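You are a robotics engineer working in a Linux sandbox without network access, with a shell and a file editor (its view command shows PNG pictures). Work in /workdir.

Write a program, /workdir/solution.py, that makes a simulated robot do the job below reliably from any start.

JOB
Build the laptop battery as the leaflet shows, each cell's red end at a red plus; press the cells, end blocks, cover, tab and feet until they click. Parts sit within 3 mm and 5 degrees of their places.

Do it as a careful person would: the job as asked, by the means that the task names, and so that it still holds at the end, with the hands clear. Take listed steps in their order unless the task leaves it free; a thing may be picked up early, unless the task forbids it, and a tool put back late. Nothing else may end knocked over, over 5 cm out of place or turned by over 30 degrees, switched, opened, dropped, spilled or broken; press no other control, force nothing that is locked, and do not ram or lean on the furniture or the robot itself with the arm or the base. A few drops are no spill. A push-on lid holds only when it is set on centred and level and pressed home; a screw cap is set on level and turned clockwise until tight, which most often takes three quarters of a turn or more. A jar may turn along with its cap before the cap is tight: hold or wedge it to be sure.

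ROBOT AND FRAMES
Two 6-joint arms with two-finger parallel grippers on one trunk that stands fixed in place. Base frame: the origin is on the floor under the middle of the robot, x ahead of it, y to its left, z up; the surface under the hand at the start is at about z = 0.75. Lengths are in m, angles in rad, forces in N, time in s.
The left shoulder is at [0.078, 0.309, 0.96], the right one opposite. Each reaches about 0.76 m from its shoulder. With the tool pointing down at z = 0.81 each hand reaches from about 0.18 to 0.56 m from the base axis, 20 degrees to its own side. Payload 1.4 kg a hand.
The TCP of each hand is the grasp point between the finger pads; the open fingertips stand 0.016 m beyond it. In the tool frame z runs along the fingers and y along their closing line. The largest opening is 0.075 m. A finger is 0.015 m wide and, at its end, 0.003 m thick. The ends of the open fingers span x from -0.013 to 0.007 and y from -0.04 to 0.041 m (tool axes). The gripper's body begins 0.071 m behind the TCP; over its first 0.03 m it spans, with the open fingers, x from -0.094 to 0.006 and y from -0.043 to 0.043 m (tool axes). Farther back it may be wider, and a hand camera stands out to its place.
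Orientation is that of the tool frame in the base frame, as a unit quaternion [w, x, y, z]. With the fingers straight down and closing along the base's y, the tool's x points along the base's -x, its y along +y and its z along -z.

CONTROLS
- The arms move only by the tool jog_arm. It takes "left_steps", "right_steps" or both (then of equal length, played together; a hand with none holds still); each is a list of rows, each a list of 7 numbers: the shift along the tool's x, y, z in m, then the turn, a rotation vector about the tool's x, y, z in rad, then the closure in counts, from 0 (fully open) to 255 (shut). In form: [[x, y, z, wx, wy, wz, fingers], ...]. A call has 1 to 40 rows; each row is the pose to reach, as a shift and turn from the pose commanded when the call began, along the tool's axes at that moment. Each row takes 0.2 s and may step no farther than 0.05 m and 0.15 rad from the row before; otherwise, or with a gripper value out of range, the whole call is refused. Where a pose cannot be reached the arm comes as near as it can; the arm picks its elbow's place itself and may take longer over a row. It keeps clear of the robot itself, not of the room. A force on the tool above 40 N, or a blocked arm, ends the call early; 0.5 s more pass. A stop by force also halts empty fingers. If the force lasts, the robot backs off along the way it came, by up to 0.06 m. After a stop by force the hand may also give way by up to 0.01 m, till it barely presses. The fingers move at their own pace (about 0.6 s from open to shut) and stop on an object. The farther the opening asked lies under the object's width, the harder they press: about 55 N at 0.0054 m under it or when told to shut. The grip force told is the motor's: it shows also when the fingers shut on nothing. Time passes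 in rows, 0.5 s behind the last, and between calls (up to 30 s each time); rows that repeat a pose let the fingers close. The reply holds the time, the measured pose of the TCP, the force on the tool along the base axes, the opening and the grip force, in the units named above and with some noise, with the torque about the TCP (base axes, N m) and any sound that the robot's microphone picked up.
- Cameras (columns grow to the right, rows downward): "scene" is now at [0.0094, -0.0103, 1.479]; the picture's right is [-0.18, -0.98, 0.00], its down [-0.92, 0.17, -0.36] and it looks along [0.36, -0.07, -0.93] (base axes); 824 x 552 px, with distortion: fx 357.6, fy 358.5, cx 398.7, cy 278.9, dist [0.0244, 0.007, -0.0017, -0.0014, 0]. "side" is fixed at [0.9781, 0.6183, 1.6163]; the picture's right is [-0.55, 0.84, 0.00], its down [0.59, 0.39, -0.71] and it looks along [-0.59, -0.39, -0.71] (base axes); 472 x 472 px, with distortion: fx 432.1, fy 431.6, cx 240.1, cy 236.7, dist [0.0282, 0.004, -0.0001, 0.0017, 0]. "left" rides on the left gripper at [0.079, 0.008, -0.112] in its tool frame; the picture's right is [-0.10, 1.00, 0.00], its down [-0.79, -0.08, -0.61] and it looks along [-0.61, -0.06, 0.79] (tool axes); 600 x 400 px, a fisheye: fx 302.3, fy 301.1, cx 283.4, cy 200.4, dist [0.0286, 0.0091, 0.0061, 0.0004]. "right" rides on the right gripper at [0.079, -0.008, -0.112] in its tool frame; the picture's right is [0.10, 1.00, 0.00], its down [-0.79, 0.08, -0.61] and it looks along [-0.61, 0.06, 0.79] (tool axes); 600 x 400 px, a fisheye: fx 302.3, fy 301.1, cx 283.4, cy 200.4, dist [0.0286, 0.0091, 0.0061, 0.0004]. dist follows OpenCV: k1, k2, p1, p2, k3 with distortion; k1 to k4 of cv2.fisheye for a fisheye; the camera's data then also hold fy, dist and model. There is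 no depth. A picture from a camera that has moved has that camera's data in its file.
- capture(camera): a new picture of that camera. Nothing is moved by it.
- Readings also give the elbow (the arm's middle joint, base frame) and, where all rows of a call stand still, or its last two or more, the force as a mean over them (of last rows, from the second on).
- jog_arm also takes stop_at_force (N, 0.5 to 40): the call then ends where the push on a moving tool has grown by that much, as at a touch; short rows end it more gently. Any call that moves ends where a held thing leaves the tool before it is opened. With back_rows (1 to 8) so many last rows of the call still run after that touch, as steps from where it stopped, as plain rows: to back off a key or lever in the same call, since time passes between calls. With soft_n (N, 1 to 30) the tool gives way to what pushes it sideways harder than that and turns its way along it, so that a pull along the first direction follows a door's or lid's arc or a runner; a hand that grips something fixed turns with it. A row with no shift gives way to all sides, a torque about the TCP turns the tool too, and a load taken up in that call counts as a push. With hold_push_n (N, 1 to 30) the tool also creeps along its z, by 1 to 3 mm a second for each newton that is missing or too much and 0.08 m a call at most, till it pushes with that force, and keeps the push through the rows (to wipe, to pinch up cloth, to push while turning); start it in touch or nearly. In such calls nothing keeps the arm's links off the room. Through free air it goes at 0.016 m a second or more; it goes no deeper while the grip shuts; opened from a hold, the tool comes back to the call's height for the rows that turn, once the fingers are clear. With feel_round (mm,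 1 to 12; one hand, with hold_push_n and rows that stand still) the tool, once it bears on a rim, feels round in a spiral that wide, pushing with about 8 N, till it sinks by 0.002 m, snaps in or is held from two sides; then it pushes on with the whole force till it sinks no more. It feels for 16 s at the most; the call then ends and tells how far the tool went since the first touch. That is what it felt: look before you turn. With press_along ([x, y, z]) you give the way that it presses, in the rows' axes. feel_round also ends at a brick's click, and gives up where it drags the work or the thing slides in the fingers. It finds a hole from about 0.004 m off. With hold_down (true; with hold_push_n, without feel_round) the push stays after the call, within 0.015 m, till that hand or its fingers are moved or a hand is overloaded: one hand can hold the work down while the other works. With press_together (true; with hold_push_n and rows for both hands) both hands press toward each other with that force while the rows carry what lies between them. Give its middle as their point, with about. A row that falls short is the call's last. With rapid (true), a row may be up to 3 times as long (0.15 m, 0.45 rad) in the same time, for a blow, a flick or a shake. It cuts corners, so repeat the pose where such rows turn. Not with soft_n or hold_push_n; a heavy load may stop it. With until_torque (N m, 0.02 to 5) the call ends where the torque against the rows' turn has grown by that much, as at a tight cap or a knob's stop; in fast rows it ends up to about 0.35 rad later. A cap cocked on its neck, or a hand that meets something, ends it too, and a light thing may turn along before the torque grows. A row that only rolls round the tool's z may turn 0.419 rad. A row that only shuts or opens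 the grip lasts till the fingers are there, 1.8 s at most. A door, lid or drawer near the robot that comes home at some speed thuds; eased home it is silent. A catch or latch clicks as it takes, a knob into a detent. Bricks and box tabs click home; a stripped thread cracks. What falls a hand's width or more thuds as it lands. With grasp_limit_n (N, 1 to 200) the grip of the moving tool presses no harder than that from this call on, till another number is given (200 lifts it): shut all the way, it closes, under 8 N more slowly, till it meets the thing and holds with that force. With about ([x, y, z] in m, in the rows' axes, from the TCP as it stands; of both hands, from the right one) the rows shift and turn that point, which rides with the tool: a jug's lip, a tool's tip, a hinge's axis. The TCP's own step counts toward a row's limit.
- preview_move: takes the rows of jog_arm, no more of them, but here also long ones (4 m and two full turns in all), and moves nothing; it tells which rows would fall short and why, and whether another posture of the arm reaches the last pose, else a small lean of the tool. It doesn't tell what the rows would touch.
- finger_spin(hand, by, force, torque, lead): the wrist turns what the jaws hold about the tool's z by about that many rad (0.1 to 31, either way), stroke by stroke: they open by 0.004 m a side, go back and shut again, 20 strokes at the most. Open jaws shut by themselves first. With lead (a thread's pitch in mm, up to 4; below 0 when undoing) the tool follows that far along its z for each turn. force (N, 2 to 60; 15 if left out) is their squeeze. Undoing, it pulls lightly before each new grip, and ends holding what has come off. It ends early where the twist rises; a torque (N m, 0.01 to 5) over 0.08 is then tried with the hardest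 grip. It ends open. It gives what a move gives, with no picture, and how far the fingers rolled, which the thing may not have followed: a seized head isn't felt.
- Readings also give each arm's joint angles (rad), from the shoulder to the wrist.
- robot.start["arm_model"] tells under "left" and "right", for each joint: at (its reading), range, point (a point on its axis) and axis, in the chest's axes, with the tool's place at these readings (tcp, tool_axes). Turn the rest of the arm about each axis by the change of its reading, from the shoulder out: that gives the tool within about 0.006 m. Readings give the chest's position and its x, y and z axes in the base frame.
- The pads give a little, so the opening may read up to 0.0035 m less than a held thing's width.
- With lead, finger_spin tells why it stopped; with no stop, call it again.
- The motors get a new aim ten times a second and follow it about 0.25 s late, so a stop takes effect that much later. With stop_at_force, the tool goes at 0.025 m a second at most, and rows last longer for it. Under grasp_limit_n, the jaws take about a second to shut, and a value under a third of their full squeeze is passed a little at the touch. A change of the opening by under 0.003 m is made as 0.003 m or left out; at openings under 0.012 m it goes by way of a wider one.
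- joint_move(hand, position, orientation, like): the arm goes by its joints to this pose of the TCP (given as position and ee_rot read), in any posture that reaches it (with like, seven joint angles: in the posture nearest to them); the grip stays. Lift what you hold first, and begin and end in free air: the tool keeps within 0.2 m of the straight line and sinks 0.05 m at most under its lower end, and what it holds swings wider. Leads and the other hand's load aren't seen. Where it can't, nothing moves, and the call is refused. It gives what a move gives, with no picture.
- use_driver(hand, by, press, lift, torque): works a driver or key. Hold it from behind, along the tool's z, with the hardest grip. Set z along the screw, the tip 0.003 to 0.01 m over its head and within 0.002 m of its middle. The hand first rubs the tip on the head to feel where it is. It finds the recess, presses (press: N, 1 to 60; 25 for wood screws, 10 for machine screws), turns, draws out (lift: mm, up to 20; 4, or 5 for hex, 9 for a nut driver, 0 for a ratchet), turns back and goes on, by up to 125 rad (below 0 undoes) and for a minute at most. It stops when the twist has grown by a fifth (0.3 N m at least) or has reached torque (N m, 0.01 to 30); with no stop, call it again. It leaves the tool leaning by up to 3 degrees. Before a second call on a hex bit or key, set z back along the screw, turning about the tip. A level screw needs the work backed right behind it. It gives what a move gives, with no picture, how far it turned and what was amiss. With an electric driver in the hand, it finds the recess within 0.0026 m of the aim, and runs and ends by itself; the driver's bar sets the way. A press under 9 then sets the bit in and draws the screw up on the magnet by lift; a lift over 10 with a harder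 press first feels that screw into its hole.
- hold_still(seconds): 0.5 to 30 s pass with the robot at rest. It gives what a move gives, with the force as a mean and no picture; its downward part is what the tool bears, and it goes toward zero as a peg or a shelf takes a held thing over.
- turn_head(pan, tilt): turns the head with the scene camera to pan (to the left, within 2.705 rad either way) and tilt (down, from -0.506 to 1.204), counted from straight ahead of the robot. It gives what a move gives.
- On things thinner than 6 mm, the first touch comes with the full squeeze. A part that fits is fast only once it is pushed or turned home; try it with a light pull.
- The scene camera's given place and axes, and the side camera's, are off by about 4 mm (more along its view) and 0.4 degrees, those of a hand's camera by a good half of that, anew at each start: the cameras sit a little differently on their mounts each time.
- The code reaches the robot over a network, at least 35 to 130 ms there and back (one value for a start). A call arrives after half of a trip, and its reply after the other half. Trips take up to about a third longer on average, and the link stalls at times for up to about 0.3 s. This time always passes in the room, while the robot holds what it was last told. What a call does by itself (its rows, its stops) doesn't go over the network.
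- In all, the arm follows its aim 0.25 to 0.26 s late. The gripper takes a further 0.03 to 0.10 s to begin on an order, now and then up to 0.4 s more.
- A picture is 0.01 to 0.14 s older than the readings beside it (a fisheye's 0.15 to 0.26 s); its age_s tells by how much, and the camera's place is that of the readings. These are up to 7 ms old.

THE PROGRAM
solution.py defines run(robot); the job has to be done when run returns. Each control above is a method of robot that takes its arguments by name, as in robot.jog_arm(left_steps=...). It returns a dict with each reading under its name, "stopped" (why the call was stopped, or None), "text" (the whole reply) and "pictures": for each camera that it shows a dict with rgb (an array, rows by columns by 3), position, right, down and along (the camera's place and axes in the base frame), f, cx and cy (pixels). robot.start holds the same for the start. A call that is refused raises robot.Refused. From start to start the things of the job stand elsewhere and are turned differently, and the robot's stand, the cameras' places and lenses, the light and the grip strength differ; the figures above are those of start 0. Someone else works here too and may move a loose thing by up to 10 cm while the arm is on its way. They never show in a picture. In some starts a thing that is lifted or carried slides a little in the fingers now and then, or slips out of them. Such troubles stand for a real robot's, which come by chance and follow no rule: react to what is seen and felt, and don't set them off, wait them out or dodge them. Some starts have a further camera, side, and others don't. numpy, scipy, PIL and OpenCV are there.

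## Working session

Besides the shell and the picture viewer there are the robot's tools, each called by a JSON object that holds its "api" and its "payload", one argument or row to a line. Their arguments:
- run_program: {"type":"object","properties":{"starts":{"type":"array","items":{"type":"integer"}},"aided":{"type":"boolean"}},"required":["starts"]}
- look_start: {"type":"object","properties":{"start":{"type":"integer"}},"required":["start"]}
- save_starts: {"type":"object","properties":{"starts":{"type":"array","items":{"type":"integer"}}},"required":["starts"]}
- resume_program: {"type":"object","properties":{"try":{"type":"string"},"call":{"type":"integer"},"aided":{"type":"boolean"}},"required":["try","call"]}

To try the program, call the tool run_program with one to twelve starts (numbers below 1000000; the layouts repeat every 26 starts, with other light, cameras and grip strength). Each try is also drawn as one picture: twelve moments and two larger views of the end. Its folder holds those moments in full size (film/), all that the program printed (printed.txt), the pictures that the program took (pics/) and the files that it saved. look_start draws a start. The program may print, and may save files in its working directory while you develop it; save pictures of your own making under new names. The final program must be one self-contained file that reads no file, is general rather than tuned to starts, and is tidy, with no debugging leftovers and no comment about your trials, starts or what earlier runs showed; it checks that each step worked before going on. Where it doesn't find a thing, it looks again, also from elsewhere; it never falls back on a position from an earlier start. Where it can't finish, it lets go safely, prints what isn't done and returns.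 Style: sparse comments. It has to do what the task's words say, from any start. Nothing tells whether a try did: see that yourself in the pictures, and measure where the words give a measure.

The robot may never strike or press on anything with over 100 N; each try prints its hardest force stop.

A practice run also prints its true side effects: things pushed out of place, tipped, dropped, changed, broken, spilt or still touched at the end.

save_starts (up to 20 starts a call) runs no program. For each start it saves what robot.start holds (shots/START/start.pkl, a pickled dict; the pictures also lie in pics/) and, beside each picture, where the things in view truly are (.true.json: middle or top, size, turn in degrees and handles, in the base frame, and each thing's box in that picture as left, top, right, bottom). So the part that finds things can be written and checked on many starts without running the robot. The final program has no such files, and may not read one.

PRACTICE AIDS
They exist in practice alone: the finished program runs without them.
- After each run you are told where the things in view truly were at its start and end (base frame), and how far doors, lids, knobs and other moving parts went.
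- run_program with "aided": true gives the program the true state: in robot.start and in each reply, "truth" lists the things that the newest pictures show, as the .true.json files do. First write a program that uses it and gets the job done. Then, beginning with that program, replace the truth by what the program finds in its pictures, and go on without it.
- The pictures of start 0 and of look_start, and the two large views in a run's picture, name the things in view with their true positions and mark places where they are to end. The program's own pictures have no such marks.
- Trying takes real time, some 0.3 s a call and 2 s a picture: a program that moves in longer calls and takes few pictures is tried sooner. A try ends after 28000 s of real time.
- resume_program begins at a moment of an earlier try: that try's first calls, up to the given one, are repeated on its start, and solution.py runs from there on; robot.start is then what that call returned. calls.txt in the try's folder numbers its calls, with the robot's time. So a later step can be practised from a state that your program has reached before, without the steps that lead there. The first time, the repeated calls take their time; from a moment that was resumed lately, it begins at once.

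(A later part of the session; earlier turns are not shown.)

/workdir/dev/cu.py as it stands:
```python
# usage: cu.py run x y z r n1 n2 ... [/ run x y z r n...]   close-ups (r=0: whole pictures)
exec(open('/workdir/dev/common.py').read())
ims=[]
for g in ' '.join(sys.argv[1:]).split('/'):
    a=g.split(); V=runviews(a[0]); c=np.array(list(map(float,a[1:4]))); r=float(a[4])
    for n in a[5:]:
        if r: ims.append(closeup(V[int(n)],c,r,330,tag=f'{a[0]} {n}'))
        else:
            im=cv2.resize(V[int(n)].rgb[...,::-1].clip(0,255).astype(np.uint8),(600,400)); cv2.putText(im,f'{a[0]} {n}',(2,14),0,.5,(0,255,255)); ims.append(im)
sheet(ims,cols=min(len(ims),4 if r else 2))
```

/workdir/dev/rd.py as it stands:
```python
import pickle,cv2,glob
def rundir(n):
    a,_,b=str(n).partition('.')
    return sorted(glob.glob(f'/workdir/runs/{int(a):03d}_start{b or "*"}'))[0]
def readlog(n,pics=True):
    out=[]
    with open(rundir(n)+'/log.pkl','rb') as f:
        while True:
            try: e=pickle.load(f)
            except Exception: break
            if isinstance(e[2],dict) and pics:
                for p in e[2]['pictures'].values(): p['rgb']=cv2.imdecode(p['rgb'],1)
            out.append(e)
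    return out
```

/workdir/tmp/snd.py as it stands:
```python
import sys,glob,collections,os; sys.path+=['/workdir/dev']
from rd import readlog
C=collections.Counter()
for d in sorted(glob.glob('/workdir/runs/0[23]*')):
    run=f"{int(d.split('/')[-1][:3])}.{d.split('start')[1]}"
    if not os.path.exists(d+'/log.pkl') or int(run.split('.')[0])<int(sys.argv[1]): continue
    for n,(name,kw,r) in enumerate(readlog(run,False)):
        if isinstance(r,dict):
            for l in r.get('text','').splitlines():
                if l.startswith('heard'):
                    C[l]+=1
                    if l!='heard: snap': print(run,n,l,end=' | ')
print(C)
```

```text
truly, at the start (base frame, m): red protection board middle [0.629, -0.16, 0.769], turned -89.0 degrees; yellow thermal cutout middle [0.578, -0.222, 0.769], turned -21.0 degrees; green round cell middle [0.396, 0.283, 0.769], turned -77.0 degrees; green round cell middle [0.418, 0.19, 0.769], turned 103.0 degrees; green round cell middle [0.452, 0.297, 0.769], turned 103.0 degrees; green round cell middle [0.475, 0.204, 0.769], turned -77.0 degrees; green round cell middle [0.54, 0.33, 0.769], turned -109.0 degrees; green round cell middle [0.531, 0.217, 0.769], turned -77.0 degrees; blue contact block middle [0.411, -0.064, 0.762], turned -104.0 degrees; white charge gauge middle [0.476, -0.178, 0.767], turned 107.0 degrees; black battery cover middle [0.461, 0.013, 0.768], turned -77.0 degrees; orange release tab middle [0.559, -0.338, 0.755], turned -18.0 degrees; grey battery foot middle [0.651, -0.004, 0.758], turned -80.0 degrees; grey battery foot middle [0.686, -0.316, 0.755], turned -133.0 degrees; battery mat board middle [0.517, 0.027, 0.758], turned -77.0 degrees; grey battery shell middle [0.556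, 0.036, 0.768], turned -77.0 degrees
truly, at the end (base frame, m): red protection board middle [0.549, 0.064, 0.772], turned -77.0 degrees; yellow thermal cutout middle [0.573, -0.031, 0.772], turned -76.0 degrees; green round cell middle [0.589, -0.027, 0.772], turned -77.0 degrees; green round cell middle [0.556, -0.035, 0.772], turned -77.0 degrees; green round cell middle [0.539, 0.032, 0.772], turned -76.0 degrees; green round cell middle [0.573, 0.04, 0.772], turned -77.0 degrees; green round cell middle [0.523, 0.099, 0.772], turned -76.0 degrees; green round cell middle [0.557, 0.107, 0.772], turned -76.0 degrees; blue contact block middle [0.583, -0.077, 0.773], turned -78.0 degrees; white charge gauge middle [0.529, 0.148, 0.773], turned 103.0 degrees; black battery cover middle [0.556, 0.036, 0.779], turned -77.0 degrees; orange release tab middle [0.559, -0.338, 0.755], turned -18.0 degrees; grey battery foot middle [0.639, 0.072, 0.758], turned -63.0 degrees; grey battery foot middle [0.537, 0.115, 0.79], turned 104.0 degrees; battery leaflet middle [0.419, 0.605, 0.883], turned -57.0 degrees; top key middle [0.589, 0.412, 0.774], slid to -0.0 (shut 0.0, open 0.002)
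truly, parts that move: top key slides from 0 (shut) to 2 (open) mm: -0 at the start, -0 to -0 on the way, -0 at the end; brk key slides from 0 (shut) to 2 (open) mm: -0 at the start, -0 to -0 on the way, -0 at the end; f five key slides from 0 (shut) to 2 (open) mm: -0 at the start, -0 to -0 on the way, -0 at the end; f four key slides from 0 (shut) to 2 (open) mm: -0 at the start, -0 to -0 on the way, -0 at the end; louder button slides from 0 (shut) to 1 (open) mm: -0 at the start, -0 to -0 on the way, -0 at the end; quieter button slides from 0 (shut) to 1 (open) mm: -0 at the start, -0 to -0 on the way, -0 at the end; f two key slides from 0 (shut) to 2 (open) mm: -0 at the start, -0 to -0 on the way, -0 at the end; f one key slides from 0 (shut) to 2 (open) mm: -0 at the start, -0 to -0 on the way, -0 at the end
Trouble: something is in the way of the right hand
Trouble: there is no way to grasp the foot
Trouble: there is no way to grasp the foot
Trouble: there is no way to grasp the foot
Trouble: there is no way to grasp the foot
Trouble: there is no way to grasp the foot
Trouble: there is no way to grasp the foot
Trouble: there is no way to grasp the foot
Trouble: there is no way to grasp the foot
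Trouble: there is no way to grasp the foot
Trouble: there is no way to grasp the foot
Trouble: there is no way to grasp the foot
Trouble: there is no way to grasp the foot
Trouble: there is no way to grasp the foot
Trouble: there is no way to grasp the foot
Not done: right foot, tab
calls 563 sim s 1114 MB 195 real s 1207 cpu s 171

start 136: the program ran to its end; ended at 954 s after 501 calls; force stops 0; side effects: none; picture: runs/047_start136/film.png
truly, at the start (base frame, m): red protection board middle [0.65, -0.256, 0.769], turned -64.0 degrees; yellow thermal cutout middle [0.512, -0.189, 0.769], turned -125.0 degrees; green round cell middle [0.449, 0.261, 0.769], turned -85.0 degrees; green round cell middle [0.429, 0.151, 0.77], turned 24.0 degrees; green round cell middle [0.507, 0.266, 0.769], turned 95.0 degrees; green round cell middle [0.515, 0.171, 0.769], turned -85.0 degrees; green round cell middle [0.607, 0.339, 0.766], turned 159.0 degrees; green round cell middle [0.573, 0.176, 0.769], turned -85.0 degrees; blue contact block middle [0.469, -0.241, 0.767], turned -5.0 degrees; white charge gauge middle [0.492, -0.348, 0.763], turned -170.0 degrees; black battery cover middle [0.473, -0.016, 0.768], turned -85.0 degrees; orange release tab middle [0.452, -0.365, 0.755], turned 81.0 degrees; grey battery foot middle [0.588, -0.24, 0.765], turned -97.0 degrees; grey battery foot middle [0.458, -0.293, 0.765], turned -83.0 degrees; battery leaflet middle [0.52, 0.576, 0.883], turned -65.0 degrees; battery mat board middle [0.531, -0.011, 0.758], turned -85.0 degrees
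truly, at the end (base frame, m): red protection board middle [0.569, 0.023, 0.772], turned 95.0 degrees; yellow thermal cutout middle [0.578, -0.075, 0.772], turned -86.0 degrees; green round cell middle [0.595, -0.074, 0.772], turned -86.0 degrees; green round cell middle [0.548, 0.06, 0.772], turned -86.0 degrees; green round cell middle [0.554, -0.009, 0.772], turned -85.0 degrees; green round cell middle [0.589, -0.006, 0.772], turned -85.0 degrees; green round cell middle [0.56, -0.077, 0.772], turned -86.0 degrees; green round cell middle [0.583, 0.063, 0.772], turned -85.0 degrees; blue contact block middle [0.582, -0.122, 0.773], turned -86.0 degrees; white charge gauge middle [0.562, 0.108, 0.773], turned 94.0 degrees; black battery cover middle [0.572, -0.007, 0.779], turned -85.0 degrees; orange release tab middle [0.585, -0.006, 0.79], turned 94.0 degrees; grey battery foot middle [0.578, -0.089, 0.79], turned -87.0 degrees; grey battery foot middle [0.565, 0.075, 0.79], turned -87.0 degrees; battery leaflet middle [0.52, 0.576, 0.883], turned -65.0 degrees
truly, parts that move: top key slides from 0 (shut) to 2 (open) mm: -0 at the start, -0 to -0 on the way, -0 at the end; f five key slides from 0 (shut) to 2 (open) mm: -0 at the start, -0 to -0 on the way, -0 at the end; f four key slides from 0 (shut) to 2 (open) mm: -0 at the start, -0 to -0 on the way, -0 at the end; louder button slides from 0 (shut) to 1 (open) mm: -0 at the start, -0 to -0 on the way, -0 at the end; quieter button slides from 0 (shut) to 1 (open) mm: -0 at the start, -0 to -0 on the way, -0 at the end; fan wheel turns from 0 (shut) to 360 (open) degrees: -0 at the start, -0 to -0 on the way, -0 at the end; f two key slides from 0 (shut) to 2 (open) mm: -0 at the start, -0 to -0 on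 the way, -0 at the end; f one key slides from 0 (shut) to 2 (open) mm: -0 at the start, -0 to -0 on the way, -0 at the end
Trouble: the cell is not under the fingers
Trouble: the grasp of the cell failed
The battery is built.
calls 501 sim s 954 MB 195 real s 1068 cpu s 101
```

```bash
cd /workdir && cp solution.py tmp/sol047.py && python3 tmp/snd.py 47; cat dev/d.sh; grep -n "=====" runs/047_start134/dbg.txt | tail -4
```

```text
Counter()
#!/bin/bash
# d.sh run start from to [exclude-regex]
awk -v a=$3 -v b=$4 '$1>=a && $1<=b' /workdir/runs/$(printf %03d $1)_start$2/dbg.txt | grep -Ev "${5:-^$}" | sed 's/-0\.0/0/g; s/\.0\b//g' | cut -c1-150
293:301 ===== cutout 
317:326 ===== cover 
344:353 ===== left foot 
379:405 ===== right foot 
```

```bash
cd /workdir && dev/d.sh 47 134 353 450 "shell|touch|press"
```

```text
353 ===== left foot 
358 look r 0.68/45 0.00/0 [-1 0.8 0.7 0.1 0 0.1] 
358 measure foot 1.13 True [373.1 43 -4.5 0 0 -53.9] TRUE [373.5 40 -5] y-57 t0
358 refine foot 0.63/127 True [372.9 43.2 -4.7 -1 -0.7 -54.2] TRUE [373.5 40 -5] y-57 t0
358 plan right 6.21 False take [365.5 36.5 8.9 173.2 38.8 -148.6] leave [55.2 -115 19 180 40 0] 
361 look r 0.71/69 0.00/0 [-1.4 -0.6 -1.3 -0.1 0.1 0] 
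361 refine foot 0.50/92 True [373.7 43.9 -4.7 -0.9 -0.6 -55.5] TRUE [373.5 40 -5] y-57 t0
362 landed [-0.9 1.3 1.2 0.3 -0.1 -0.1] 
363 width 15.20 16.00 10.00 
364 look r 0.77/73 0.00/0 [-0.4 -0.4 -0.8 -0.2 0 0.1] 
364 hold 0.26/46 [-2.9 0.2 -0.8 0 -2.1 0] 15.20 
369 look r 0.62/103 0.62/271 [1.3 3 1.2 0.4 0 -0.1] 
370 set down [1.2 -1.3 -1.5 -0.2 -0.6 0.3] 
376 look r 0.70/495 0.56/192 [0 -0.9 -0.4 -0.1 0 0] 
376 measure foot 1.02 True [47.6 -116 5.5 0 0 -89.5] TRUE [46.9 -116.6 5] y90 t0
376 refine foot 0.62/121 True [47.8 -115.7 5.4 0.1 -0.6 -89.7] TRUE [46.9 -116.6 5] y90 t0
376 plan left 0.70 True take [44.9 -115.6 20.3 -179.4 20.1 -179.4] leave [-82.6 -3 45.7 180 20 -90.1] 
382 look l 0.78/82 0.64/349 [-0.4 0.4 0.2 0.1 0 0] 
382 refine foot 0.40/109 True [48 -115.4 5.3 0.2 -0.6 -90.7] TRUE [46.9 -116.6 5] y90 t0
383 landed [0.4 -2.4 -1 -0.2 0.2 -0.6] 
385 landed [-1.4 -2.3 -2.1 -0.2 0.5 -0.2] 
387 landed [0.1 1.2 1.2 0.1 0 0.3] 
388 width 15.20 16.00 16.00 
389 look l 0.78/72 0.67/318 [0.5 -1 0 0 0 0] 
389 hold 0.24/50 [0.1 0.6 0.1 0 -0.3 0.1] 15.20 
393 look l 0.75/450 0.71/432 [-0.6 -0.5 -1.3 -0.1 0.1 -0.2] 
395 read [-0.3 -0.6 -1.2 -0.2 -0.2 0.2] 
396 look l 0.82/428 0.63/457 [0 0.3 0.4 0.1 -0.1 0] 
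396 eased in [1 1] [0.2 0.2 0.1 -0.1 -0.3 0.2] [] [-82 0.1 30.9 -0.1 -0.3 0.1] TRUE [-80.8 -0.3 31] y-180 t1
396 tips 25.91 
401 look l 0.71/300 0.56/360 [0.2 0.4 0.7 0.1 -0.1 -0.1] 
401 in seat 0.89 0.88 [0.2 0 0.9 -1.5 3.8 -0.4] [-81.9 -0.3 30.3 -1.6 3.8 -0.6] TRUE [-80.8 -0.3 31] y-180 t0
405 ===== right foot 
407 look l 0.83/42 0.85/238 [0.2 0.3 1 0.1 -0.2 0.1] 
407 measure foot 0.44 True [-43.6 94.5 -4.5 0 0 -22.2] TRUE [-14.4 88.3 -2] y13 t90
407 refine foot 0.19/63 False [-43 96.6 -4.3 -0.6 0.1 -22.3] TRUE [-14.4 88.3 -2] y13 t90
407 TROUBLE there is no way to grasp the foot 
409 look l 0.61/51 0.65/336 [-0.1 -1.2 -1.9 -0.1 0.2 0] 
413 head view 0.66 
413 found tab [365.6 -85.1 -5 0 0 -119.6] TRUE [364.1 -88.5 -5] y58 t0
416 look l 0.79/121 0.73/324 [-0.4 0.2 0.7 0 -0.1 0] 
418 look l 0.86/40 0.85/235 [0.1 0.7 0.6 0.1 -0.1 0.1] 
418 measure foot 0.43 True [-43.4 94.6 -4.5 0 0 -21.8] TRUE [-14.4 88.3 -2] y13 t90
418 refine foot 0.18/59 False [-43.2 96.9 -4.3 -0.6 0.2 -22.1] TRUE [-14.4 88.3 -2] y13 t90
418 TROUBLE there is no way to grasp the foot 
420 look l 0.65/49 0.69/299 [0.4 -0.4 0.3 0 0 -0.1] 
422 look l 0.71/449 0.63/292 [-0.3 -0.1 -1 -0.1 0.1 -0.1] 
425 head view 0.65 
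425 found tab [365.5 -85.4 -5 0 0 -119.1] TRUE [364.1 -88.5 -5] y58 t0
428 look l 0.80/123 0.72/332 [-0.2 -0.1 0.7 0 -0.1 0] 
430 look l 0.83/39 0.86/238 [0.3 0.5 0.7 0.1 -0.1 0.1] 
430 measure foot 0.50 True [-43.4 94.8 -4.5 0 0 -21.7] TRUE [-14.4 88.3 -2] y13 t90
430 refine foot 0.20/59 True [-42.6 96.8 -4.3 -0.7 0.1 -21.6] TRUE [-14.4 88.3 -2] y13 t90
430 TROUBLE there is no way to grasp the foot 
432 look l 0.52/62 0.64/315 [-0.1 -1.4 -1.6 0 0.2 -0.1] 
435 head view 0.65 
435 found tab [365.6 -85.3 -5 0 0 -119.4] TRUE [364.1 -88.5 -5] y58 t0
438 look l 0.80/137 0.72/324 [-0.1 0.3 0.8 0 -0.1 0] 
440 look l 0.84/38 0.87/213 [0.4 0 0.4 0 -0.1 0.1] 
440 measure foot 0.45 True [-43 94.9 -4.5 0 0 -22.8] TRUE [-14.4 88.3 -2] y13 t90
440 refine foot 0.17/61 False [-42.3 96.5 -4.3 -0.6 0.1 -23.1] TRUE [-14.4 88.3 -2] y13 t90
440 TROUBLE there is no way to grasp the foot 
442 look l 0.51/61 0.68/294 [0.2 -1 -1.9 -0.2 0.1 0] 
445 head view 0.65 
445 found tab [365.7 -85.2 -5 0 0 -115.1] TRUE [364.1 -88.5 -5] y58 t0
448 look l 0.80/126 0.72/320 [-0.4 0.4 0.9 0.1 0 -0.1] 
```

```bash
cd /workdir && grep -n "found foot" runs/047_start134/dbg.txt | head; python3 dev/cu.py 47.134 -25 90 -4 60 3 4 5 407 413; ls runs/047_start134/pics | head -8
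```

```text
12:4 found foot [374.9 45.4 -4.5 0.0 0.0 123.8] 
13:4 found foot [60.8 81.3 -2.0 77.7 -90.0 0.0] 
262:269 found foot [374.4 44.4 -4.5 0.0 0.0 123.1] TRUE [373.5 40.0 -5.0] y-57 t0
263:269 found foot [-44.6 94.8 -4.5 0.0 0.0 179.9] TRUE [-14.4 88.3 -2.0] y13 t90
420:451 found foot [-44.6 94.8 -4.5 0.0 0.0 -179.1] TRUE [-14.4 88.3 -2.0] y13 t90
463:501 found foot [-44.7 94.3 -4.5 0.0 0.0 -179.0] TRUE [-14.4 88.3 -2.0] y13 t90
504:547 found foot [-44.6 94.8 -4.5 0.0 0.0 177.3] TRUE [-14.4 88.3 -2.0] y13 t90
000_left.json
000_left.png
000_right.json
000_right.png
000_scene.json
000_scene.png
000_side.json
000_side.pngTraceback (most recent call last):
  File "/workdir/dev/cu.py", line 7, in <module>
    if r: ims.append(closeup(V[int(n)],c,r,330,tag=f'{a[0]} {n}'))
                             ~^^^^^^^^
KeyError: 3
```

```bash
cd /workdir && cat src/55_find.py
```

```text
# ---------------------------------------------------------------- finding the parts

GLARE, EDGE_WORTH = 50.0, 4.0


def find_mat(view):
    """The work frame in the base frame, roughly, from the mat's blue rectangle."""
    grid = np.stack([*np.meshgrid(np.arange(-750, 750, 5), np.arange(-450, 450, 5)), np.zeros((180, 300))], -1)
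    found = []
    for yaw in np.arange(-135, -44, 2) * DEG:
        frame = pose((500, 0, MAT_HEIGHT), EZ * yaw)
        rgb, seen = view.sample(view.project(apply(frame, grid)))
        blue = np.clip((rgb[..., 2] - rgb[..., 0]) / (rgb.mean(2) + 40), 0, 0.25) * seen
        inner, outer = (cv2.boxFilter(blue, -1, size, normalize=False) for size in ((129, 43), (141, 55)))
        score = 2 * inner - outer
        found.append((score.max(), frame @ pose(grid.reshape(-1, 3)[score.argmax()] - EY * np.mean(MAT_Y))))
    return max(found, key=lambda item: item[0])[1]


def mismatch(tones, expected, light_slack, fading=0.0):
    """How unlike the expected tones are; gloss and blur may fade a colour by the given share."""
    miss, hue = (tones - expected) * np.float32([1 / light_slack, 10, 18]), expected * np.float32([0, 10, 18]) * fading
    strength = np.sum(hue ** 2, -1)
    colour_miss = np.sum(miss[..., 1:] ** 2, -1) - np.sum(miss * hue, -1) ** 2 / (1 + 1.07 * strength)
    return np.log1p((miss[..., 0] ** 2 + colour_miss / (1 + 0.07 * strength)) / 2)


def creases(rgb):
    """The structure tensor (xx, xy, yy), scaled to about one on the crest of each clear edge."""
    gx, gy = (cv2.Sobel(rgb, -1, *order, scale=1 / 8) for order in ((1, 0), (0, 1)))
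    tensor = np.stack([np.mean(product, 2) for product in (gx * gx, 2 * gx * gy, gy * gy)], -1)
    crest = cv2.dilate(tensor[..., 0] + tensor[..., 2], np.ones((5, 5), np.uint8))
    return tensor / (crest + (0.5 + 0.02 * rgb.mean(2)) ** 2)[..., None]


def on_bench(points):
    """Whether a part can lie there: on the table and not among the laptops or under the leaflet."""
    flat = points.reshape(-1, 3) * (1, 1, 0)
    free = np.min([solid.distance(flat) for solid in CLUTTER], 0) > 3
    return (free & (flat[:, 0] < TABLE_RIGHT) & (flat[:, 1] > TABLE_FRONT) & (flat[:, 1] < 185)).reshape(points.shape[:-1])


def resting(size, R, xy, tipped):
    """Poses of a box, turned by R and put down at xy: on the mat, on the table, or tipped over the mat's edge."""
    half = np.abs(R) @ size / 2
    beyond = xy @ OUTWARD[:, :2].T - MAT_EDGES
    out, beyond = OUTWARD[beyond.argmax(1)], beyond.max(1)
    reach = np.sum(np.abs(out) * half, 1)
    angle = np.arcsin(-TABLE / np.maximum(beyond + reach, -TABLE))
    stable = (beyond + half[:, 2] * np.tan(angle) > -1) & (half[:, 2] * np.tan(angle) < reach + 1) & (beyond < reach)
    corners = (np.array([*itertools.product(MAT_X, MAT_Y)]) - xy[:, None]) @ R[:, :2]
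    apart = np.any(np.maximum(corners.min(1), -corners.max(1)) > size / 2 - 2, 1)
    tipped = stable & ~apart & (tipped | ((beyond > 1) & (beyond < reach - 2)))
    tip = Rotation.from_rotvec(np.cross(EZ, out) * (angle * tipped)[:, None])
    arm = beyond[:, None] * out + half * EZ
    T = np.tile(np.eye(4), (len(R), 1, 1))
    T[:, :3, :3] = tip.as_matrix() @ R
    T[:, :3, 3] = np.c_[xy, TABLE * (~tipped & (beyond > 1))] - beyond[:, None] * out + tip.apply(arm)
    return T


class Chart:
    """A picture laid out on the mat's plane, with how unlike the bare bench each millimetre of it looks."""
    GRID = np.stack([*np.meshgrid(np.arange(-440, 450), np.arange(-215, 215)), np.zeros((430, 890))], -1)
    ORIGIN = GRID[0, 0, :2]
    ON_MAT = np.all(GRID @ OUTWARD.T < MAT_EDGES, -1)
    BEHIND = GRID[:, 0, 1] > MAT_Y[1] - 2

    def __init__(self, view):
        self.view, self.eye, self.close, self.familiar = view, view.eye.copy(), view.eye[2] < 400, []
        rgb, self.seen = view.sample(view.project(self.GRID))
        sample = rgb[self.seen & self.ON_MAT & (rgb[..., 2] > 1.2 * rgb[..., 0])]
        if len(sample) > 300:
            rgb *= MAT / np.median(sample, 0)
        self.tones, self.creases = tone(rgb), creases(rgb)
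        self.strange = np.minimum(*(mismatch(self.tones, tone(np.float32(colour)), 0.6) for colour in (MAT, WOOD)))
        self.even_light(self.seen & (self.strange < 0.6))
        rows = self.tones[self.BEHIND]
        usual = ndimage.median_filter(rows[:, ::5], size=(1, 21, 1)).repeat(5, 1)
        usual = np.clip(usual, np.float32([0, -0.6, -0.03]), np.float32([9, 0.55, 0.16]))
        self.strange[self.BEHIND] = np.minimum(self.strange[self.BEHIND], mismatch(rows, usual, 0.25))
        self.strange, self.clear = np.minimum(self.strange, 2.3), self.seen

    def even_light(self, bare):
        excess = (self.tones[..., 0] - tone(np.float32(MAT))[0]) * bare
        self.tones[..., 0] -= cv2.blur(excess, (121, 121)) / (cv2.blur(np.float32(bare), (121, 121)) + 0.02)

    def pixels(self, points):
        sight = points - self.eye
        return self.eye[:2] - self.ORIGIN + sight[..., :2] * (self.eye[2] / np.maximum(-sight[..., 2:], 1))

    def explain(self, solids):
        """Lets what looks like these solids count as familiar."""
        self.familiar, corners = solids, self.pixels(np.vstack([solid.corners for solid in solids]))
        (left, top), (right, bottom) = np.int32(np.maximum([corners.min(0) - 3, corners.max(0) + 4], 0))
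        grid, tones, strange = (values[top:bottom, left:right] for values in (self.GRID, self.tones, self.strange))
        expected = tone(np.float32(cast(solids, self.eye, unit(grid.reshape(-1, 3) - self.eye))[1].reshape(grid.shape)))
        for shift in itertools.product((-2, 0, 2), repeat=2):
            np.fmin(strange, mismatch(tones, np.roll(expected, shift, (0, 1)), 0.3, 0.3), out=strange)

    def leave_out(self, solids):
        clear = np.uint8(self.seen)
        for solid in solids:
            cv2.fillConvexPoly(clear, cv2.convexHull(np.int32(self.pixels(solid.corners).round())), 0)
        self.clear = cv2.erode(clear, np.ones((5, 5), np.uint8), borderValue=0) > 0

    def spots(self, kind):
        """The places with the most of the kind's colour."""
        looks = tone(np.float32([0.8 * kind.colour, 0.9 * kind.colour + GLARE]))
        unlike = np.minimum(*(mismatch(self.tones[::2, ::2], look, 0.3, 0.3) for look in looks))
        gain = np.clip(self.strange[::2, ::2] - unlike, -0.1, 2) * self.clear[::2, ::2]
        gain = cv2.GaussianBlur(gain, (0, 0), np.sqrt(kind.size[0] * kind.size[1]) / 8)
        peaks = (gain > 0.05) & (gain == ndimage.maximum_filter(gain, 13))
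        places = self.GRID[::2, ::2][peaks][np.argsort(-gain[peaks])]
        places += (self.eye - places) * 5 / self.eye[2]
        return list(places[on_bench(places)])

    def cells(self, points):
        """The index into the chart of where the points show."""
        return tuple(np.int32(np.clip(self.pixels(points).round(), 0, np.array(self.seen.shape[::-1]) - 1)).T[::-1])

    def marking(self, kind, T):
        """How clearly the kind's marks show where the pose puts them, from 0 to 1, and the area that tells."""
        points, normals = apply(T, kind.points), kind.normals @ T[:3, :3].T
        area = np.maximum(normals @ unit(self.eye - T[:3, 3]) - 0.2, 0) * kind.areas * self.seen[self.cells(points)]
        plain, marked = (area > 0) & ~kind.marked, (area > 0) & kind.marked
        if not marked.any() or not plain.any():
            return 0.0, 0.0
        bare = tone(kind.colour * shade(normals))
        odd = self.tones[self.cells(points)] - bare
        alike = plain & (np.max(normals @ normals[marked].T, 1) > 0.9)
        odd, expected = (odd - np.median(odd[alike if alike.any() else plain], 0))[marked], (tone(kind.colours * shade(normals)) - bare)[marked]
        return np.average(np.sum(odd * expected, 1) / np.sum(expected ** 2, 1), weights=area[marked]), area[marked].sum()

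    def colour_evidence(self, kind, poses, visible=True):
        """For each pose, how much of the area that the part would cover looks like it, lit or in the hand's shadow, and that area."""
        R, shifts = poses[:, :3, :3].transpose(0, 2, 1), poses[:, None, :3, 3]
        normals, sight = kind.normals @ R, unit(self.eye - shifts)
        area = np.sum(normals * sight, -1) * kind.areas * visible / (1 - shifts[..., 2] / self.eye[2]) ** 2
        glare = GLARE * np.sum(normals * unit(sight - self.view.T[:3, 2]), -1, keepdims=True) ** 16
        trial, point = np.nonzero(area > 0)
        at = self.cells((kind.points @ R + shifts)[trial, point])
        expected = tone(np.float32(0.95 * kind.colours[point] * shade(normals[trial, point]) + glare[trial, point]))
        area, tones, scores = area[trial, point] * self.clear[at], self.tones[at], []
        for shadow in (0, 0.55) if self.close and kind is not GAUGE else (0,):
            gain = np.clip(self.strange[at] - mismatch(tones, expected - np.float32([shadow, 0, 0]), 0.2, 0.3), -2, 2.5) / 2
            scores.append(np.bincount(trial, (gain - shadow / 15) * area, len(poses)))
        return np.max(scores, 0), np.bincount(trial, area, len(poses))

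    def evidence(self, kind, poses, visible=True):
        score, area = self.colour_evidence(kind, poses, visible)
        return score + (self.edge_evidence(kind.hull, poses) if self.close and kind is not CELL else 0), area

    def shows(self, kind, T, visible=True):
        (colour,), (area,) = self.colour_evidence(kind, T[None], visible)
        area = max(area, np.sum(kind.areas * visible) / 20 + kind.areas.sum() / 20)
        return colour > 0.1 * area and self.evidence(kind, T[None], visible)[0][0] > 0.3 * area

    def edge_evidence(self, hull, poses):
        R, shifts = poses[:, :3, :3], poses[:, None, :3, 3]
        facing = ((self.eye - shifts) @ R)[:, 0] @ hull.normals.T + hull.offsets
        trial, edge = np.nonzero(facing[:, hull.edges[:, 2:]].max(2) > 0.08 * norm(self.eye - shifts))
        ends = self.pixels(hull.corners @ R.transpose(0, 2, 1) + shifts)[trial[:, None], hull.edges[edge, :2]]
        along = ends[:, 1] - ends[:, 0]
        pixels = np.float32(ends[:, :1] + np.linspace(0.07, 0.93, 8)[:, None] * along[:, None])
        x, y = unit(along).T
        response = np.sum(cv2.remap(self.creases, pixels, None, cv2.INTER_LINEAR) * np.c_[y * y, -x * y, x * x][:, None], 2)
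        clear = cv2.remap(np.uint8(self.clear), pixels, None, cv2.INTER_NEAREST)
        return np.bincount(trial, EDGE_WORTH * norm(along) * np.mean((response - 0.25) * clear, 1), len(poses))


def search_resting(kind, charts, place, face, tipped):
    """The best pose at rest near the place with that axis upright, by annealing."""
    rng, count = np.random.default_rng(0), 300
    lying = pose(turn=np.cross(np.eye(3)[face], EZ) * np.pi / 2)[:3, :3]
    scale = np.array([kind.size.max() / 6 + 2] * 2 + [0.6])
    state = np.c_[place[:2] + scale[:2] * rng.standard_normal((count, 2)), rng.uniform(0, 2 * np.pi, count)]
    for heat in np.geomspace(0.6, 0.02, 12):
        poses = resting(kind.size, Rotation.from_rotvec(state[:, 2:] * EZ).as_matrix() @ lying, state[:, :2], tipped)
        score, area = np.mean([chart.evidence(kind, poses) for chart in charts], 0)
        order = np.argsort(-score - 1e5 * on_bench(poses[:, :3, 3]))
        fresh = state[order[rng.integers(16, size=110)]] + heat * scale * rng.standard_normal((110, 3))
        fresh[:25, 2] += np.pi
        state = np.r_[state[order[:10]], fresh]
    return Fit(poses[order[0]], None, score[order[0]], area[order[0]] + 1)


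def relief(solids):
    """How high the solids stand over each millimetre of a chart."""
    heights = np.full(Chart.ON_MAT.shape, TABLE, np.float32)
    for solid in sorted(solids, key=lambda solid: solid.corners[:, 2].max()):
        cv2.fillConvexPoly(heights, cv2.convexHull(np.int32((solid.corners[:, :2] - Chart.ORIGIN).round())), solid.corners[:, 2].max())
    return cv2.erode(heights, np.ones((3, 3), np.uint8))


def search_propped(kind, charts, start, heights):
    """The best pose near the start for a part that lies on other things. Each guess sinks onto them along the line of sight."""
    rng, poses = np.random.default_rng(0), start[None]
    for heat in np.geomspace(1, 0.03, 18):
        steps = heat * rng.standard_normal((120, 6)) * (7, 7, 0, 0.35, 0.35, 0.35) * rng.uniform(0.2, 1, (120, 1))
        poses = np.array([*poses, *(nudged(poses[rng.integers(len(poses))], step) for step in steps)])
        sight = poses[:, :3, 3] - charts[-1].eye
        for way in (sight / sight[:, 2:], EZ):
            points = np.vstack([kind.points, kind.hull.corners]) @ poses[:, :3, :3].transpose(0, 2, 1) + poses[:, None, :3, 3]
            gaps = points[..., 2] - cv2.remap(heights, np.float32(points[..., :2] - Chart.ORIGIN), None, cv2.INTER_NEAREST, borderValue=TABLE)
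            poses[:, :3, 3] -= way * gaps.min(1, keepdims=True)
        score, area = np.mean([chart.evidence(kind, poses) for chart in charts], 0)
        order = np.argsort(area * (poses[:, 2, 3] - poses[:, 2, 3].min()) / 100 - score)[:12]
        poses = poses[order]
    return Fit(poses[0], None, score[order[0]], area[order[0]] + 1)


def ways_to_lie(kind, charts, place):
    faces = [2] if kind in (CELL, COVER) else [2, np.argmin(kind.size[:2])]
    at_edge = abs(np.max(place @ OUTWARD.T - MAT_EDGES)) < kind.size.max() / 2
    return [search_resting(kind, charts, place, face, tipped) for face in faces for tipped in {False, at_edge}]


def locate(kind, charts, place):
    return max(ways_to_lie(kind, charts, place), key=lambda fit: fit.score)


def claim(kind, chart, place):
    """The pose of a part that shows at the place: on the bench, or on a familiar thing in the line of sight."""
    fit, sight = locate(kind, [chart], place), unit(place - chart.eye)
    depth = cast(chart.familiar, chart.eye, sight[None])[0][0]
    if np.isinf(depth):
        return fit
    return search_propped(kind, [chart], pose(chart.eye + depth * sight, fit.T[:3, :3]), relief(chart.familiar))


def right_way_up(part, T):
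    """The pose or its flip: whichever the marks bear out, else the one whose top faces as presumed."""
    def marking(T):
        strength, area = np.array([chart.marking(part.kind, T) for chart in part.charts] + [(0.15 + 0.01 * T[:3, 2] @ part.top, 1.0)]).T
        return np.average(strength, weights=area)
    return max((T, T @ turned(EX, np.pi)), key=marking)


def find_parts(chart, wanted, known, doubted):
    """(kind, pose) of as many of the wanted kinds as show; of two claims on a place the stronger wins."""
    wanted, found = list(wanted), []
    for least in (0.5,) if chart.close else (0.45, 0.3, 0.15, 0.02):
        chart.leave_out(known + [kind.hull.moved(T) for kind, T in found])
        claims = [(kind, claim(kind, chart, place)) for kind in dict.fromkeys(wanted)
                  if not (kind is FOOT and GAUGE in wanted and least > 0.2)
                  for place in [p for p in chart.spots(kind) if not doubted(kind, p)][:wanted.count(kind) + 1 + (least < 0.2)]]
        for kind, fit in sorted(claims, key=lambda item: -item[1].score):
            taken = clearance(apply(fit.T, 0.6 * kind.points), [other.hull.moved(T) for other, T in found]) < 0
            if kind in wanted and not taken and fit.score > least * max(fit.count, kind.areas.sum() / 5):
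                wanted.remove(kind)
                found.append((kind, fit.T))
    return found
```

```bash
cd /workdir && python3 dev/cu.py 47.134 -25 90 -4 60 4 269 407 413
```

```text
(no output)
```

View /workdir/tmp/o1.png

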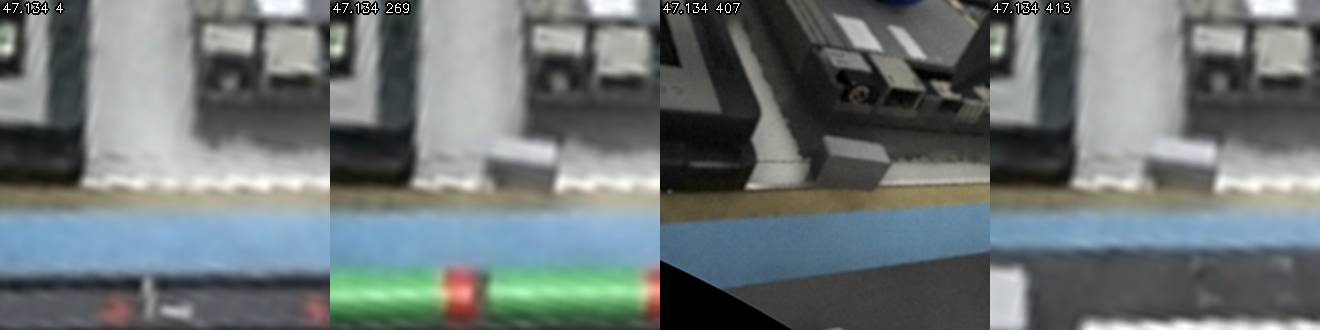

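```bash
cd /workdir && cat src/40_world.py; cat tmp/p1.py
```

```text
# ---------------------------------------------------------------- the bench and the kit

MAT, BROWN, WOOD, PINK = (98, 128, 154), (90, 65, 35), (150, 135, 100), (175, 145, 150)
DARK, SLATE, GREY, METAL, CREAM = (42, 42, 42), (70, 70, 73), (156, 155, 158), (150, 145, 135), (228, 222, 212)
RED, MAROON, ORANGE, YELLOW = (195, 60, 52), (156, 68, 66), (224, 113, 66), (232, 198, 70)
GREEN, BLUE, GOLD = (88, 168, 96), (70, 110, 180), (135, 130, 140)
MAT_HEIGHT, TABLE, FLOOR = 760.0, -10.0, 3.0
MAT_X, MAT_Y, TABLE_RIGHT, TABLE_FRONT = (-320.0, 320.0), (-145.0, 65.0), 417.6, -184.7
OUTWARD, MAT_EDGES = np.array([-EX, EX, -EY, EY]), np.abs([*MAT_X, *MAT_Y])
SHELL_HALF = np.array([134.2, 29.5])
BAYS = [(x, y) for y in (17.3, -17.3) for x in (-69.0, 0.0, 69.0)]
RAILS = list(itertools.product((-182.3, -278.45), (-97.8, -39.9, 18)))
COVER_HEIGHT, COVER_RAISE = 13.15, 10.8
CLIPS = [(-82.3, 0.0, 8.8, 13.75), (82.3, 0.0, 8.8, 13.75), (0.0, 13.1, 13.8, 7.7)]
SIDES = list(itertools.product((1, -1), repeat=2))


def decal(x, y, z, colour):
    return box(x, y, (z, z + 0.1), colour)


def bench_solids():
    on_mat = pose((0, np.mean(MAT_Y), 0))
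    solids = [box((-900, TABLE_RIGHT), (TABLE_FRONT, 600), (-40, TABLE), WOOD)]
    solids += [rounded_box(320, 105, z, 1.5, colour).moved(on_mat) for z, colour in (((TABLE, -0.5), BROWN), ((-0.5, 0), MAT))]
    for s, t in SIDES:
        solids += [box((s * 135.7, s * 141), (t * 13.9, t * 36.2), (0, 5.9), CREAM),
                   box((s * 118.7, s * 135.7), (t * 31, t * 36.2), (0, 5.9), CREAM)]
    for (x, y), s in itertools.product(RAILS, (-8.1, 8.1)):
        solids.append(box(both(22, x), both(1.85, y + s), (0, 2.45), PINK))
    return solids


LEAFLET = Solid([(-350, -24, TABLE), (-418, 175, TABLE), (-800, -185, TABLE), (-860, 30, TABLE),
                 (-400, 110, 260), (-425, 175, 260), (-840, -40, 260), (-860, 30, 260)], None)
LAPTOPS = [box((-410, -48), (93, 600), (TABLE, 22)), box((-60, 335), (98, 600), (TABLE, 18)), box((10, 140), (190, 600), (0, 90))]
PAPER = box((-70, TABLE_RIGHT), (77, 600), (-20, TABLE + 0.2))
CLUTTER = LAPTOPS + [LEAFLET, PAPER]
PLATFORM = box((-75, 156), both(410), (860, 895))


def shell_solids():
    solids = [box(both(134.2), both(29.5), (0, FLOOR), SLATE)]
    for s in (1, -1):
        solids += [box(both(134.2), (s * 26.8, s * 29.5), (FLOOR, 10.5), SLATE),
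                   box((s * 130.7, s * 134.2), both(26.8), (FLOOR, 10.5), SLATE),
                   box((s * 125.9, s * 130.8), both(26.5), (FLOOR, 14), SLATE),
                   box(both(103.5), (s * 5.1, s * 7.75), (FLOOR, 10.9), SLATE),
                   box(both(1.45, s * 103.5), both(7.9), (FLOOR, 10.9), SLATE),
                   box((-124.1, -106.5), (s * 15.5, s * 18.2), (FLOOR, 10.3), SLATE),
                   box((106.5, 124.1), (s * 18.5, s * 21.2), (FLOOR, 10.3), SLATE)]
        solids += [box(both(1.45, x), (s * 7.9, s * 23.4), (FLOOR, 13), METAL) for x in (-103.5, -34.5, 34.5, 103.5)]
    solids += [box(both(1.55, x), both(5.1), (FLOOR, 10.9), SLATE) for x in (-92.15, 32.1, 50.85, 85.15)]
    for x, y in BAYS:
        solids += [decal(both(5.1, x + 24), both(1.3, y), FLOOR, RED), decal(both(1.3, x + 24), both(5.1, y), FLOOR, RED),
                   decal(both(5.1, x - 24), both(1.3, y), FLOOR, CREAM)]
    return solids


def cover_solids():
    top = COVER_HEIGHT / 2
    solids = [box(x, both(29.5), both(top), SLATE) for x in ((-134.3, -120.3), (-111.2, 107.95), (123.6, 134.3))]
    solids.append(decal(both(55.4), (-25.2, -2.75), top, CREAM))
    for s in (1, -1):
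        solids += [box((-120.3, -111.2), (s * 10.65, s * 29.5), both(top), SLATE),
                   box((107.95, 123.6), (s * 14.8, s * 29.5), both(top), SLATE)]
    for (s, t), (x, y, a, b) in itertools.product(SIDES, CLIPS):
        solids += [box((x + s * a, x + s * (a + 1.6)), (y + t * (b - 3.75), y + t * (b + 1.6)), (top, top + 1.9), (75, 75, 82)),
                   box((x + s * (a - 3.75), x + s * a), (y + t * b, y + t * (b + 1.6)), (top, top + 1.9), (75, 75, 82))]
    return solids


def cuboid(size, colour=None):
    return box(*(both(side / 2) for side in size), colour)


class Kind:
    """What one sort of part looks like, in a frame at its middle that is the work frame's once it is seated.

    Its marks tell its top from its underside.
    """

    def __init__(self, name, size, colour, marks=(), solids=None):
        self.name, self.size, self.colour, self.marks = name, np.array(size, float), np.array(colour, float), list(marks)
        self.hull = rod(both(size[0] / 2), size[1] / 2, colour) if name == "cell" else cuboid(size, colour)
        self.solids = self.marks + (solids or [self.hull])
        self.sample_skin(400)

    def sample_skin(self, count):
        """Spreads points over the surface, each with its normal, colour and area."""
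        sides = np.vstack([np.eye(3), -np.eye(3)])
        areas = np.tile(self.size.prod() / self.size, 2)
        outward = np.repeat(sides, np.round(count * areas / areas.sum()).astype(int), 0)
        scatter = np.outer(np.arange(len(outward)), (0.8191725, 0.6710436, 0.5497005)) % 1 - 0.5
        starts = np.where(outward == 0, scatter * self.size, outward * (self.size / 2 + 2))
        hits = [cast(self.solids, start, -side[None]) for start, side in zip(starts, outward)]
        depth, index = np.array([hit[0][0] for hit in hits]), np.array([hit[2][0] for hit in hits])
        starts, outward, depth, index = (values[index >= 0] for values in (starts, outward, depth, index))
        self.points = starts - depth[:, None] * outward
        self.normals = self.hull.normals[np.argmax(self.points @ self.hull.normals.T + self.hull.offsets, 1)]
        self.colours = np.array([self.solids[i].colour for i in index], np.float32)
        self.marked = index < len(self.marks)
        self.areas = areas.sum() / count / np.abs(self.normals).sum(1)


CELL = Kind("cell", (65, 18, 18), GREEN, solids=[rod((-32.5, 22.5), 9, GREEN), rod((22.5, 32.5), 9, RED)])
GAUGE = Kind("gauge", (20, 30, 15), CREAM, [decal(both(3), both(1.5, y), 7.5, GREEN) for y in (-7.5, -2.5, 2.5, 7.5)])
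BLOCK = Kind("block", (20, 36, 15), BLUE, [decal(both(6), both(1, 4 * k), 7.5, GOLD) for k in range(-3, 4)])
BOARD = Kind("board", (120, 9, 18), MAROON, [decal(both(7, x), both(2.5), 9, SLATE) for x in (-45, -15, 15, 45)],
             [cuboid((120, 9, 18), MAROON)] + [box(both(8, x), both(4.6), both(4), SLATE) for x in (-45, -15, 15, 45)])
CUTOUT = Kind("cutout", (30, 9, 18), YELLOW, [box(both(4), both(4.6), (3, 9.1), METAL)],
              [cuboid((30, 9, 18), YELLOW), box(both(4), both(4.6), both(3), METAL)])
COVER = Kind("cover", (268.6, 59, COVER_HEIGHT), SLATE, solids=cover_solids())
FOOT = Kind("foot", (16, 26, 11), GREY)
TAB = Kind("tab", (26, 14, 10), ORANGE)

FINGER_TIP = 15.8
FINGER_RINGS = [[(5.8, 0.1, 15.5), (5.8, 2.75, 15.5), (-6.2, 0.1, 16.1), (-6.2, 2.75, 16.1)],
                [(5.8, 0.1, -10.7), (5.8, 7.35, -10.7), (-26.8, 0.45, -10.7), (-26.8, 7.35, -10.7)],
                [(5.8, 4.0, -53.0), (5.8, 24.8, -53.0), (-59.1, 1.3, -53.0), (-59.1, 24.8, -53.0)]]
FINGERS = {s: [Solid(np.array(a + b) * (1, s, 1), DARK) for a, b in zip(FINGER_RINGS, FINGER_RINGS[1:])] for s in (1, -1)}


def finger_solids(width):
    return [solid.moved(pose((0, s * width / 2, 0))) for s in (1, -1) for solid in FINGERS[s]]


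def hand_solids(width):
    """Fingers, gripper body, finger rail, motor, and camera."""
    return finger_solids(width) + [box((-94, 7), both(max(45, width / 2 + 26)), (-100, -68)), box((-94, -85), both(32), (-68, -57)),
                                   box((-76, -12), both(32), (-200, -100)), box((58, 104), both(27), (-142, -98))]


def hand_points():
    """Points along the edges of the shut hand, and the side to which each moves as it opens."""
    points, sides = [], []
    for solid, side, pitch in zip(hand_solids(0), (1, 1, -1, -1, 0, 0, 0, 0), (3.5, 18, 3.5, 18, 14, 20, 60, 16)):
        for a, b in solid.corners[solid.edges[solid.sharp, :2]]:
            line = np.linspace(a, b, 2 + int(norm(b - a) / pitch))
            points, sides = points + list(line), sides + [side] * len(line)
    points, first = np.unique(points, axis=0, return_index=True)
    return points, np.array(sides)[first]


HAND_POINTS, HAND_SIDES = hand_points()


def hand_outline(width):
    return HAND_POINTS + np.multiply.outer(width, HAND_SIDES / 2)[..., None] * EY


class Body:
    """Something rigid on the bench: its pose T and the covariance of that pose."""

    def __init__(self, model, T, cov):
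        self.model, self.T, self.cov = model, T, cov

    @property
    def solids(self):
        return moved(self.model, self.T)


class Part(Body):
    """A loose part, with the close-up charts that show it where it now lies and the grasps that have missed it there.

    Its top is presumed to face up or, if it has toppled off the mat, away from the mat.
    """

    def __init__(self, kind, T):
        super().__init__(kind.solids, T, None)
        self.kind, self.charts, self.sure, self.detours, self.missed = kind, [], False, 0, []
        self.top, self.tries, self.presses = EZ + 0.6 * OUTWARD[np.argmax(OUTWARD @ self.place - MAT_EDGES)], 0, 0

    @property
    def place(self):
        return self.T[:3, 3]

    @property
    def hull(self):
        return self.kind.hull.moved(self.T)


exec(open('/workdir/dev/common.py').read())
class R0:
    def __init__(s,n): s.start=start(n)
def layout(s):
    out=[]
    for k,T,tl in trueparts(s):
        R=T[:3,:3]; xy=T[:2,3]
        if k is CELL: tl=0
        if tl>80 or (k is BOARD and tl>30): R=R@pose(turn=np.cross(np.eye(3)[np.argmin(k.size[:2])],EZ)*np.pi/2)[:3,:3]
        g=np.stack(np.meshgrid(np.arange(-12,12,.5),np.arange(-12,12,.5)),-1).reshape(-1,2)+xy
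        P=resting(k.size,np.tile(R,(len(g),1,1)),g,3<tl<80); P=P[norm(P[:,:3,3]-T[:3,3]).argmin()]
        b=Body(k.solids,P,None); b.kind=k; out.append(b)
    arms=[Arm(R0(s),side) for side in ('right','left')]
    for A in arms: A.calibration=Calibration(A.chain,FR[s][0])
    return out,arms
def leanof(T): return np.degrees(np.arccos(-T[2,2]))
if __name__=='__main__':
  print(len(HAND_POINTS))
  for s in eval(sys.argv[1]):
    parts,arms=layout(s); fixed=bench_solids()+CLUTTER+shell_solids(); o=''; t=time.time()
    for seat in SEATS:
        k=seat.kind; G=Grasps(k); best=(np.inf,)
        S=raised(seat.T,seat.proud or 3); tg=[S] if k in (CELL,COVER) else [S,S@turned(EZ,np.pi)]; cand=[p for p in parts if p.kind is k]
        if not cand: o+=f' ({k.name} unseen)'; continue
        why=[]
        for A in arms:
            ct,tt=G.rate(A,tg,{CELL:27,BOARD:12,CUTOUT:12}.get(k,0),0 if k in (BOARD,CUTOUT) else 8,fixed)
            for p in cand:
                src=[p.T]
                cs,_=G.rate(A,src,27,PICK_GAP,fixed,[q.kind.hull.moved(q.T) for q in parts]); c=cs.min(0)+ct.min(0)+G.costs; i=c.argmin(); why+=[(cs.min(),ct.min())]
                if c[i]<best[0]: best=(c[i],p,A,leanof(tt[ct[:,i].argmin(),i]),cs.min(0)[i],ct.min(0)[i])
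        if len(best)==1: o+=f' [{seat.name} NONE src{min(w[0] for w in why):.1f} seat{min(w[1] for w in why):.1f}]'; parts.remove(cand[0])
        else:
            parts.remove(best[1])
            if best[0]>2.5: o+=f' {seat.name}({best[2].side[0]} {best[0]:.1f}={best[4]:.1f}+{best[5]:.1f} L{best[3]:.0f})'
        fixed=fixed+moved(k.solids if k is COVER else [k.hull],seat.T)
    print(s,f'{time.time()-t:.0f}s',o,flush=True)
```

```bash
cd /workdir && cat dev/cu.py; ls dev tmp | tr '\n' ' ' | cut -c1-2500
```

```text
# usage: cu.py run x y z r n1 n2 ... [/ run x y z r n...]   close-ups (r=0: whole pictures)
exec(open('/workdir/dev/common.py').read())
ims=[]
for g in ' '.join(sys.argv[1:]).split('/'):
    a=g.split(); V=runviews(a[0]); c=np.array(list(map(float,a[1:4]))); r=float(a[4])
    for n in a[5:]:
        if r: ims.append(closeup(V[int(n)],c,r,330,tag=f'{a[0]} {n}'))
        else:
            im=cv2.resize(V[int(n)].rgb[...,::-1].clip(0,255).astype(np.uint8),(600,400)); cv2.putText(im,f'{a[0]} {n}',(2,14),0,.5,(0,255,255)); ims.append(im)
sheet(ims,cols=min(len(ims),4 if r else 2))
dev: __pycache__ arm0.py ba.py base0.py build.py calls.py cam.py common.py crop.py cu.py d.sh dry.py ed.py geo.py hot.py hp.py logwrap.py mont.py rd.py replay.py s.sh split.py tr.py trial.py truth.py x_base.py  tmp: 60_arm_before.py S0.py a.png a.txt a1.py a2.py an16.py armdata.pkl b.png b.txt b1.py b2.pkl b2.py b3.py b4.py b5.py ba1.py ba2.py c1.py c2.py c3.py c4.py c5.py cal.pkl cal2.pkl cal3.pkl calviews.pkl col1.py col2.py col3.py col4.py col5.py dry e.py e1.py e2.py e3.py e4.py e5.py e6.py e7.py ed1.py ed10.py ed8.py ed9.py exp1.py exp2.py exp3.py exp4.py exp5.py exp_m.py f1.py f2.py f3.py f4.py fing.py fing2.py fol_34.68.pkl fol_34.77.pkl fol_34.78.pkl fol_34.80.pkl fol_34.81.pkl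 fol_34.90.pkl fol_34.93.pkl frames.pkl free_37.82.pkl free_37.97.pkl free_44.101.pkl free_44.108.pkl g1.py gutter.pkl h1.py handviews.pkl j1.pkl j1.py j2.py j3.py jt.py k1.py k10.py k11.py k12.py k13.py k14.py k15.py k16.py k17.py k2.py k3.py k4.py k5.py k6.py k7.py k8.py k9.py kin2.py looks.pkl m0.png m1.py m12.png m18.png m2.py m24.png m3.py m30.png m4.py m5.py m6.png mont.py mounts.pkl mref.pkl o1.png o1.py o2.png p.pkl p1.py p2.py p3.pkl p5.py p6.py p7.py pa.txt pb.txt pr1.py pr2.py pr3.py prop.txt q1.py q2.py r1.py s1.py sh.py snd.py sol020.py sol026.py sol028.py sol029.py sol031.py sol034.py sol035.py sol037.py sol044.py sol047.py src_025 src_026 src_c10a t.py t1.py t2.py t3.py t4.py t5.py t6.py tab.py v1.py v2.py vars.py x1.py 
```

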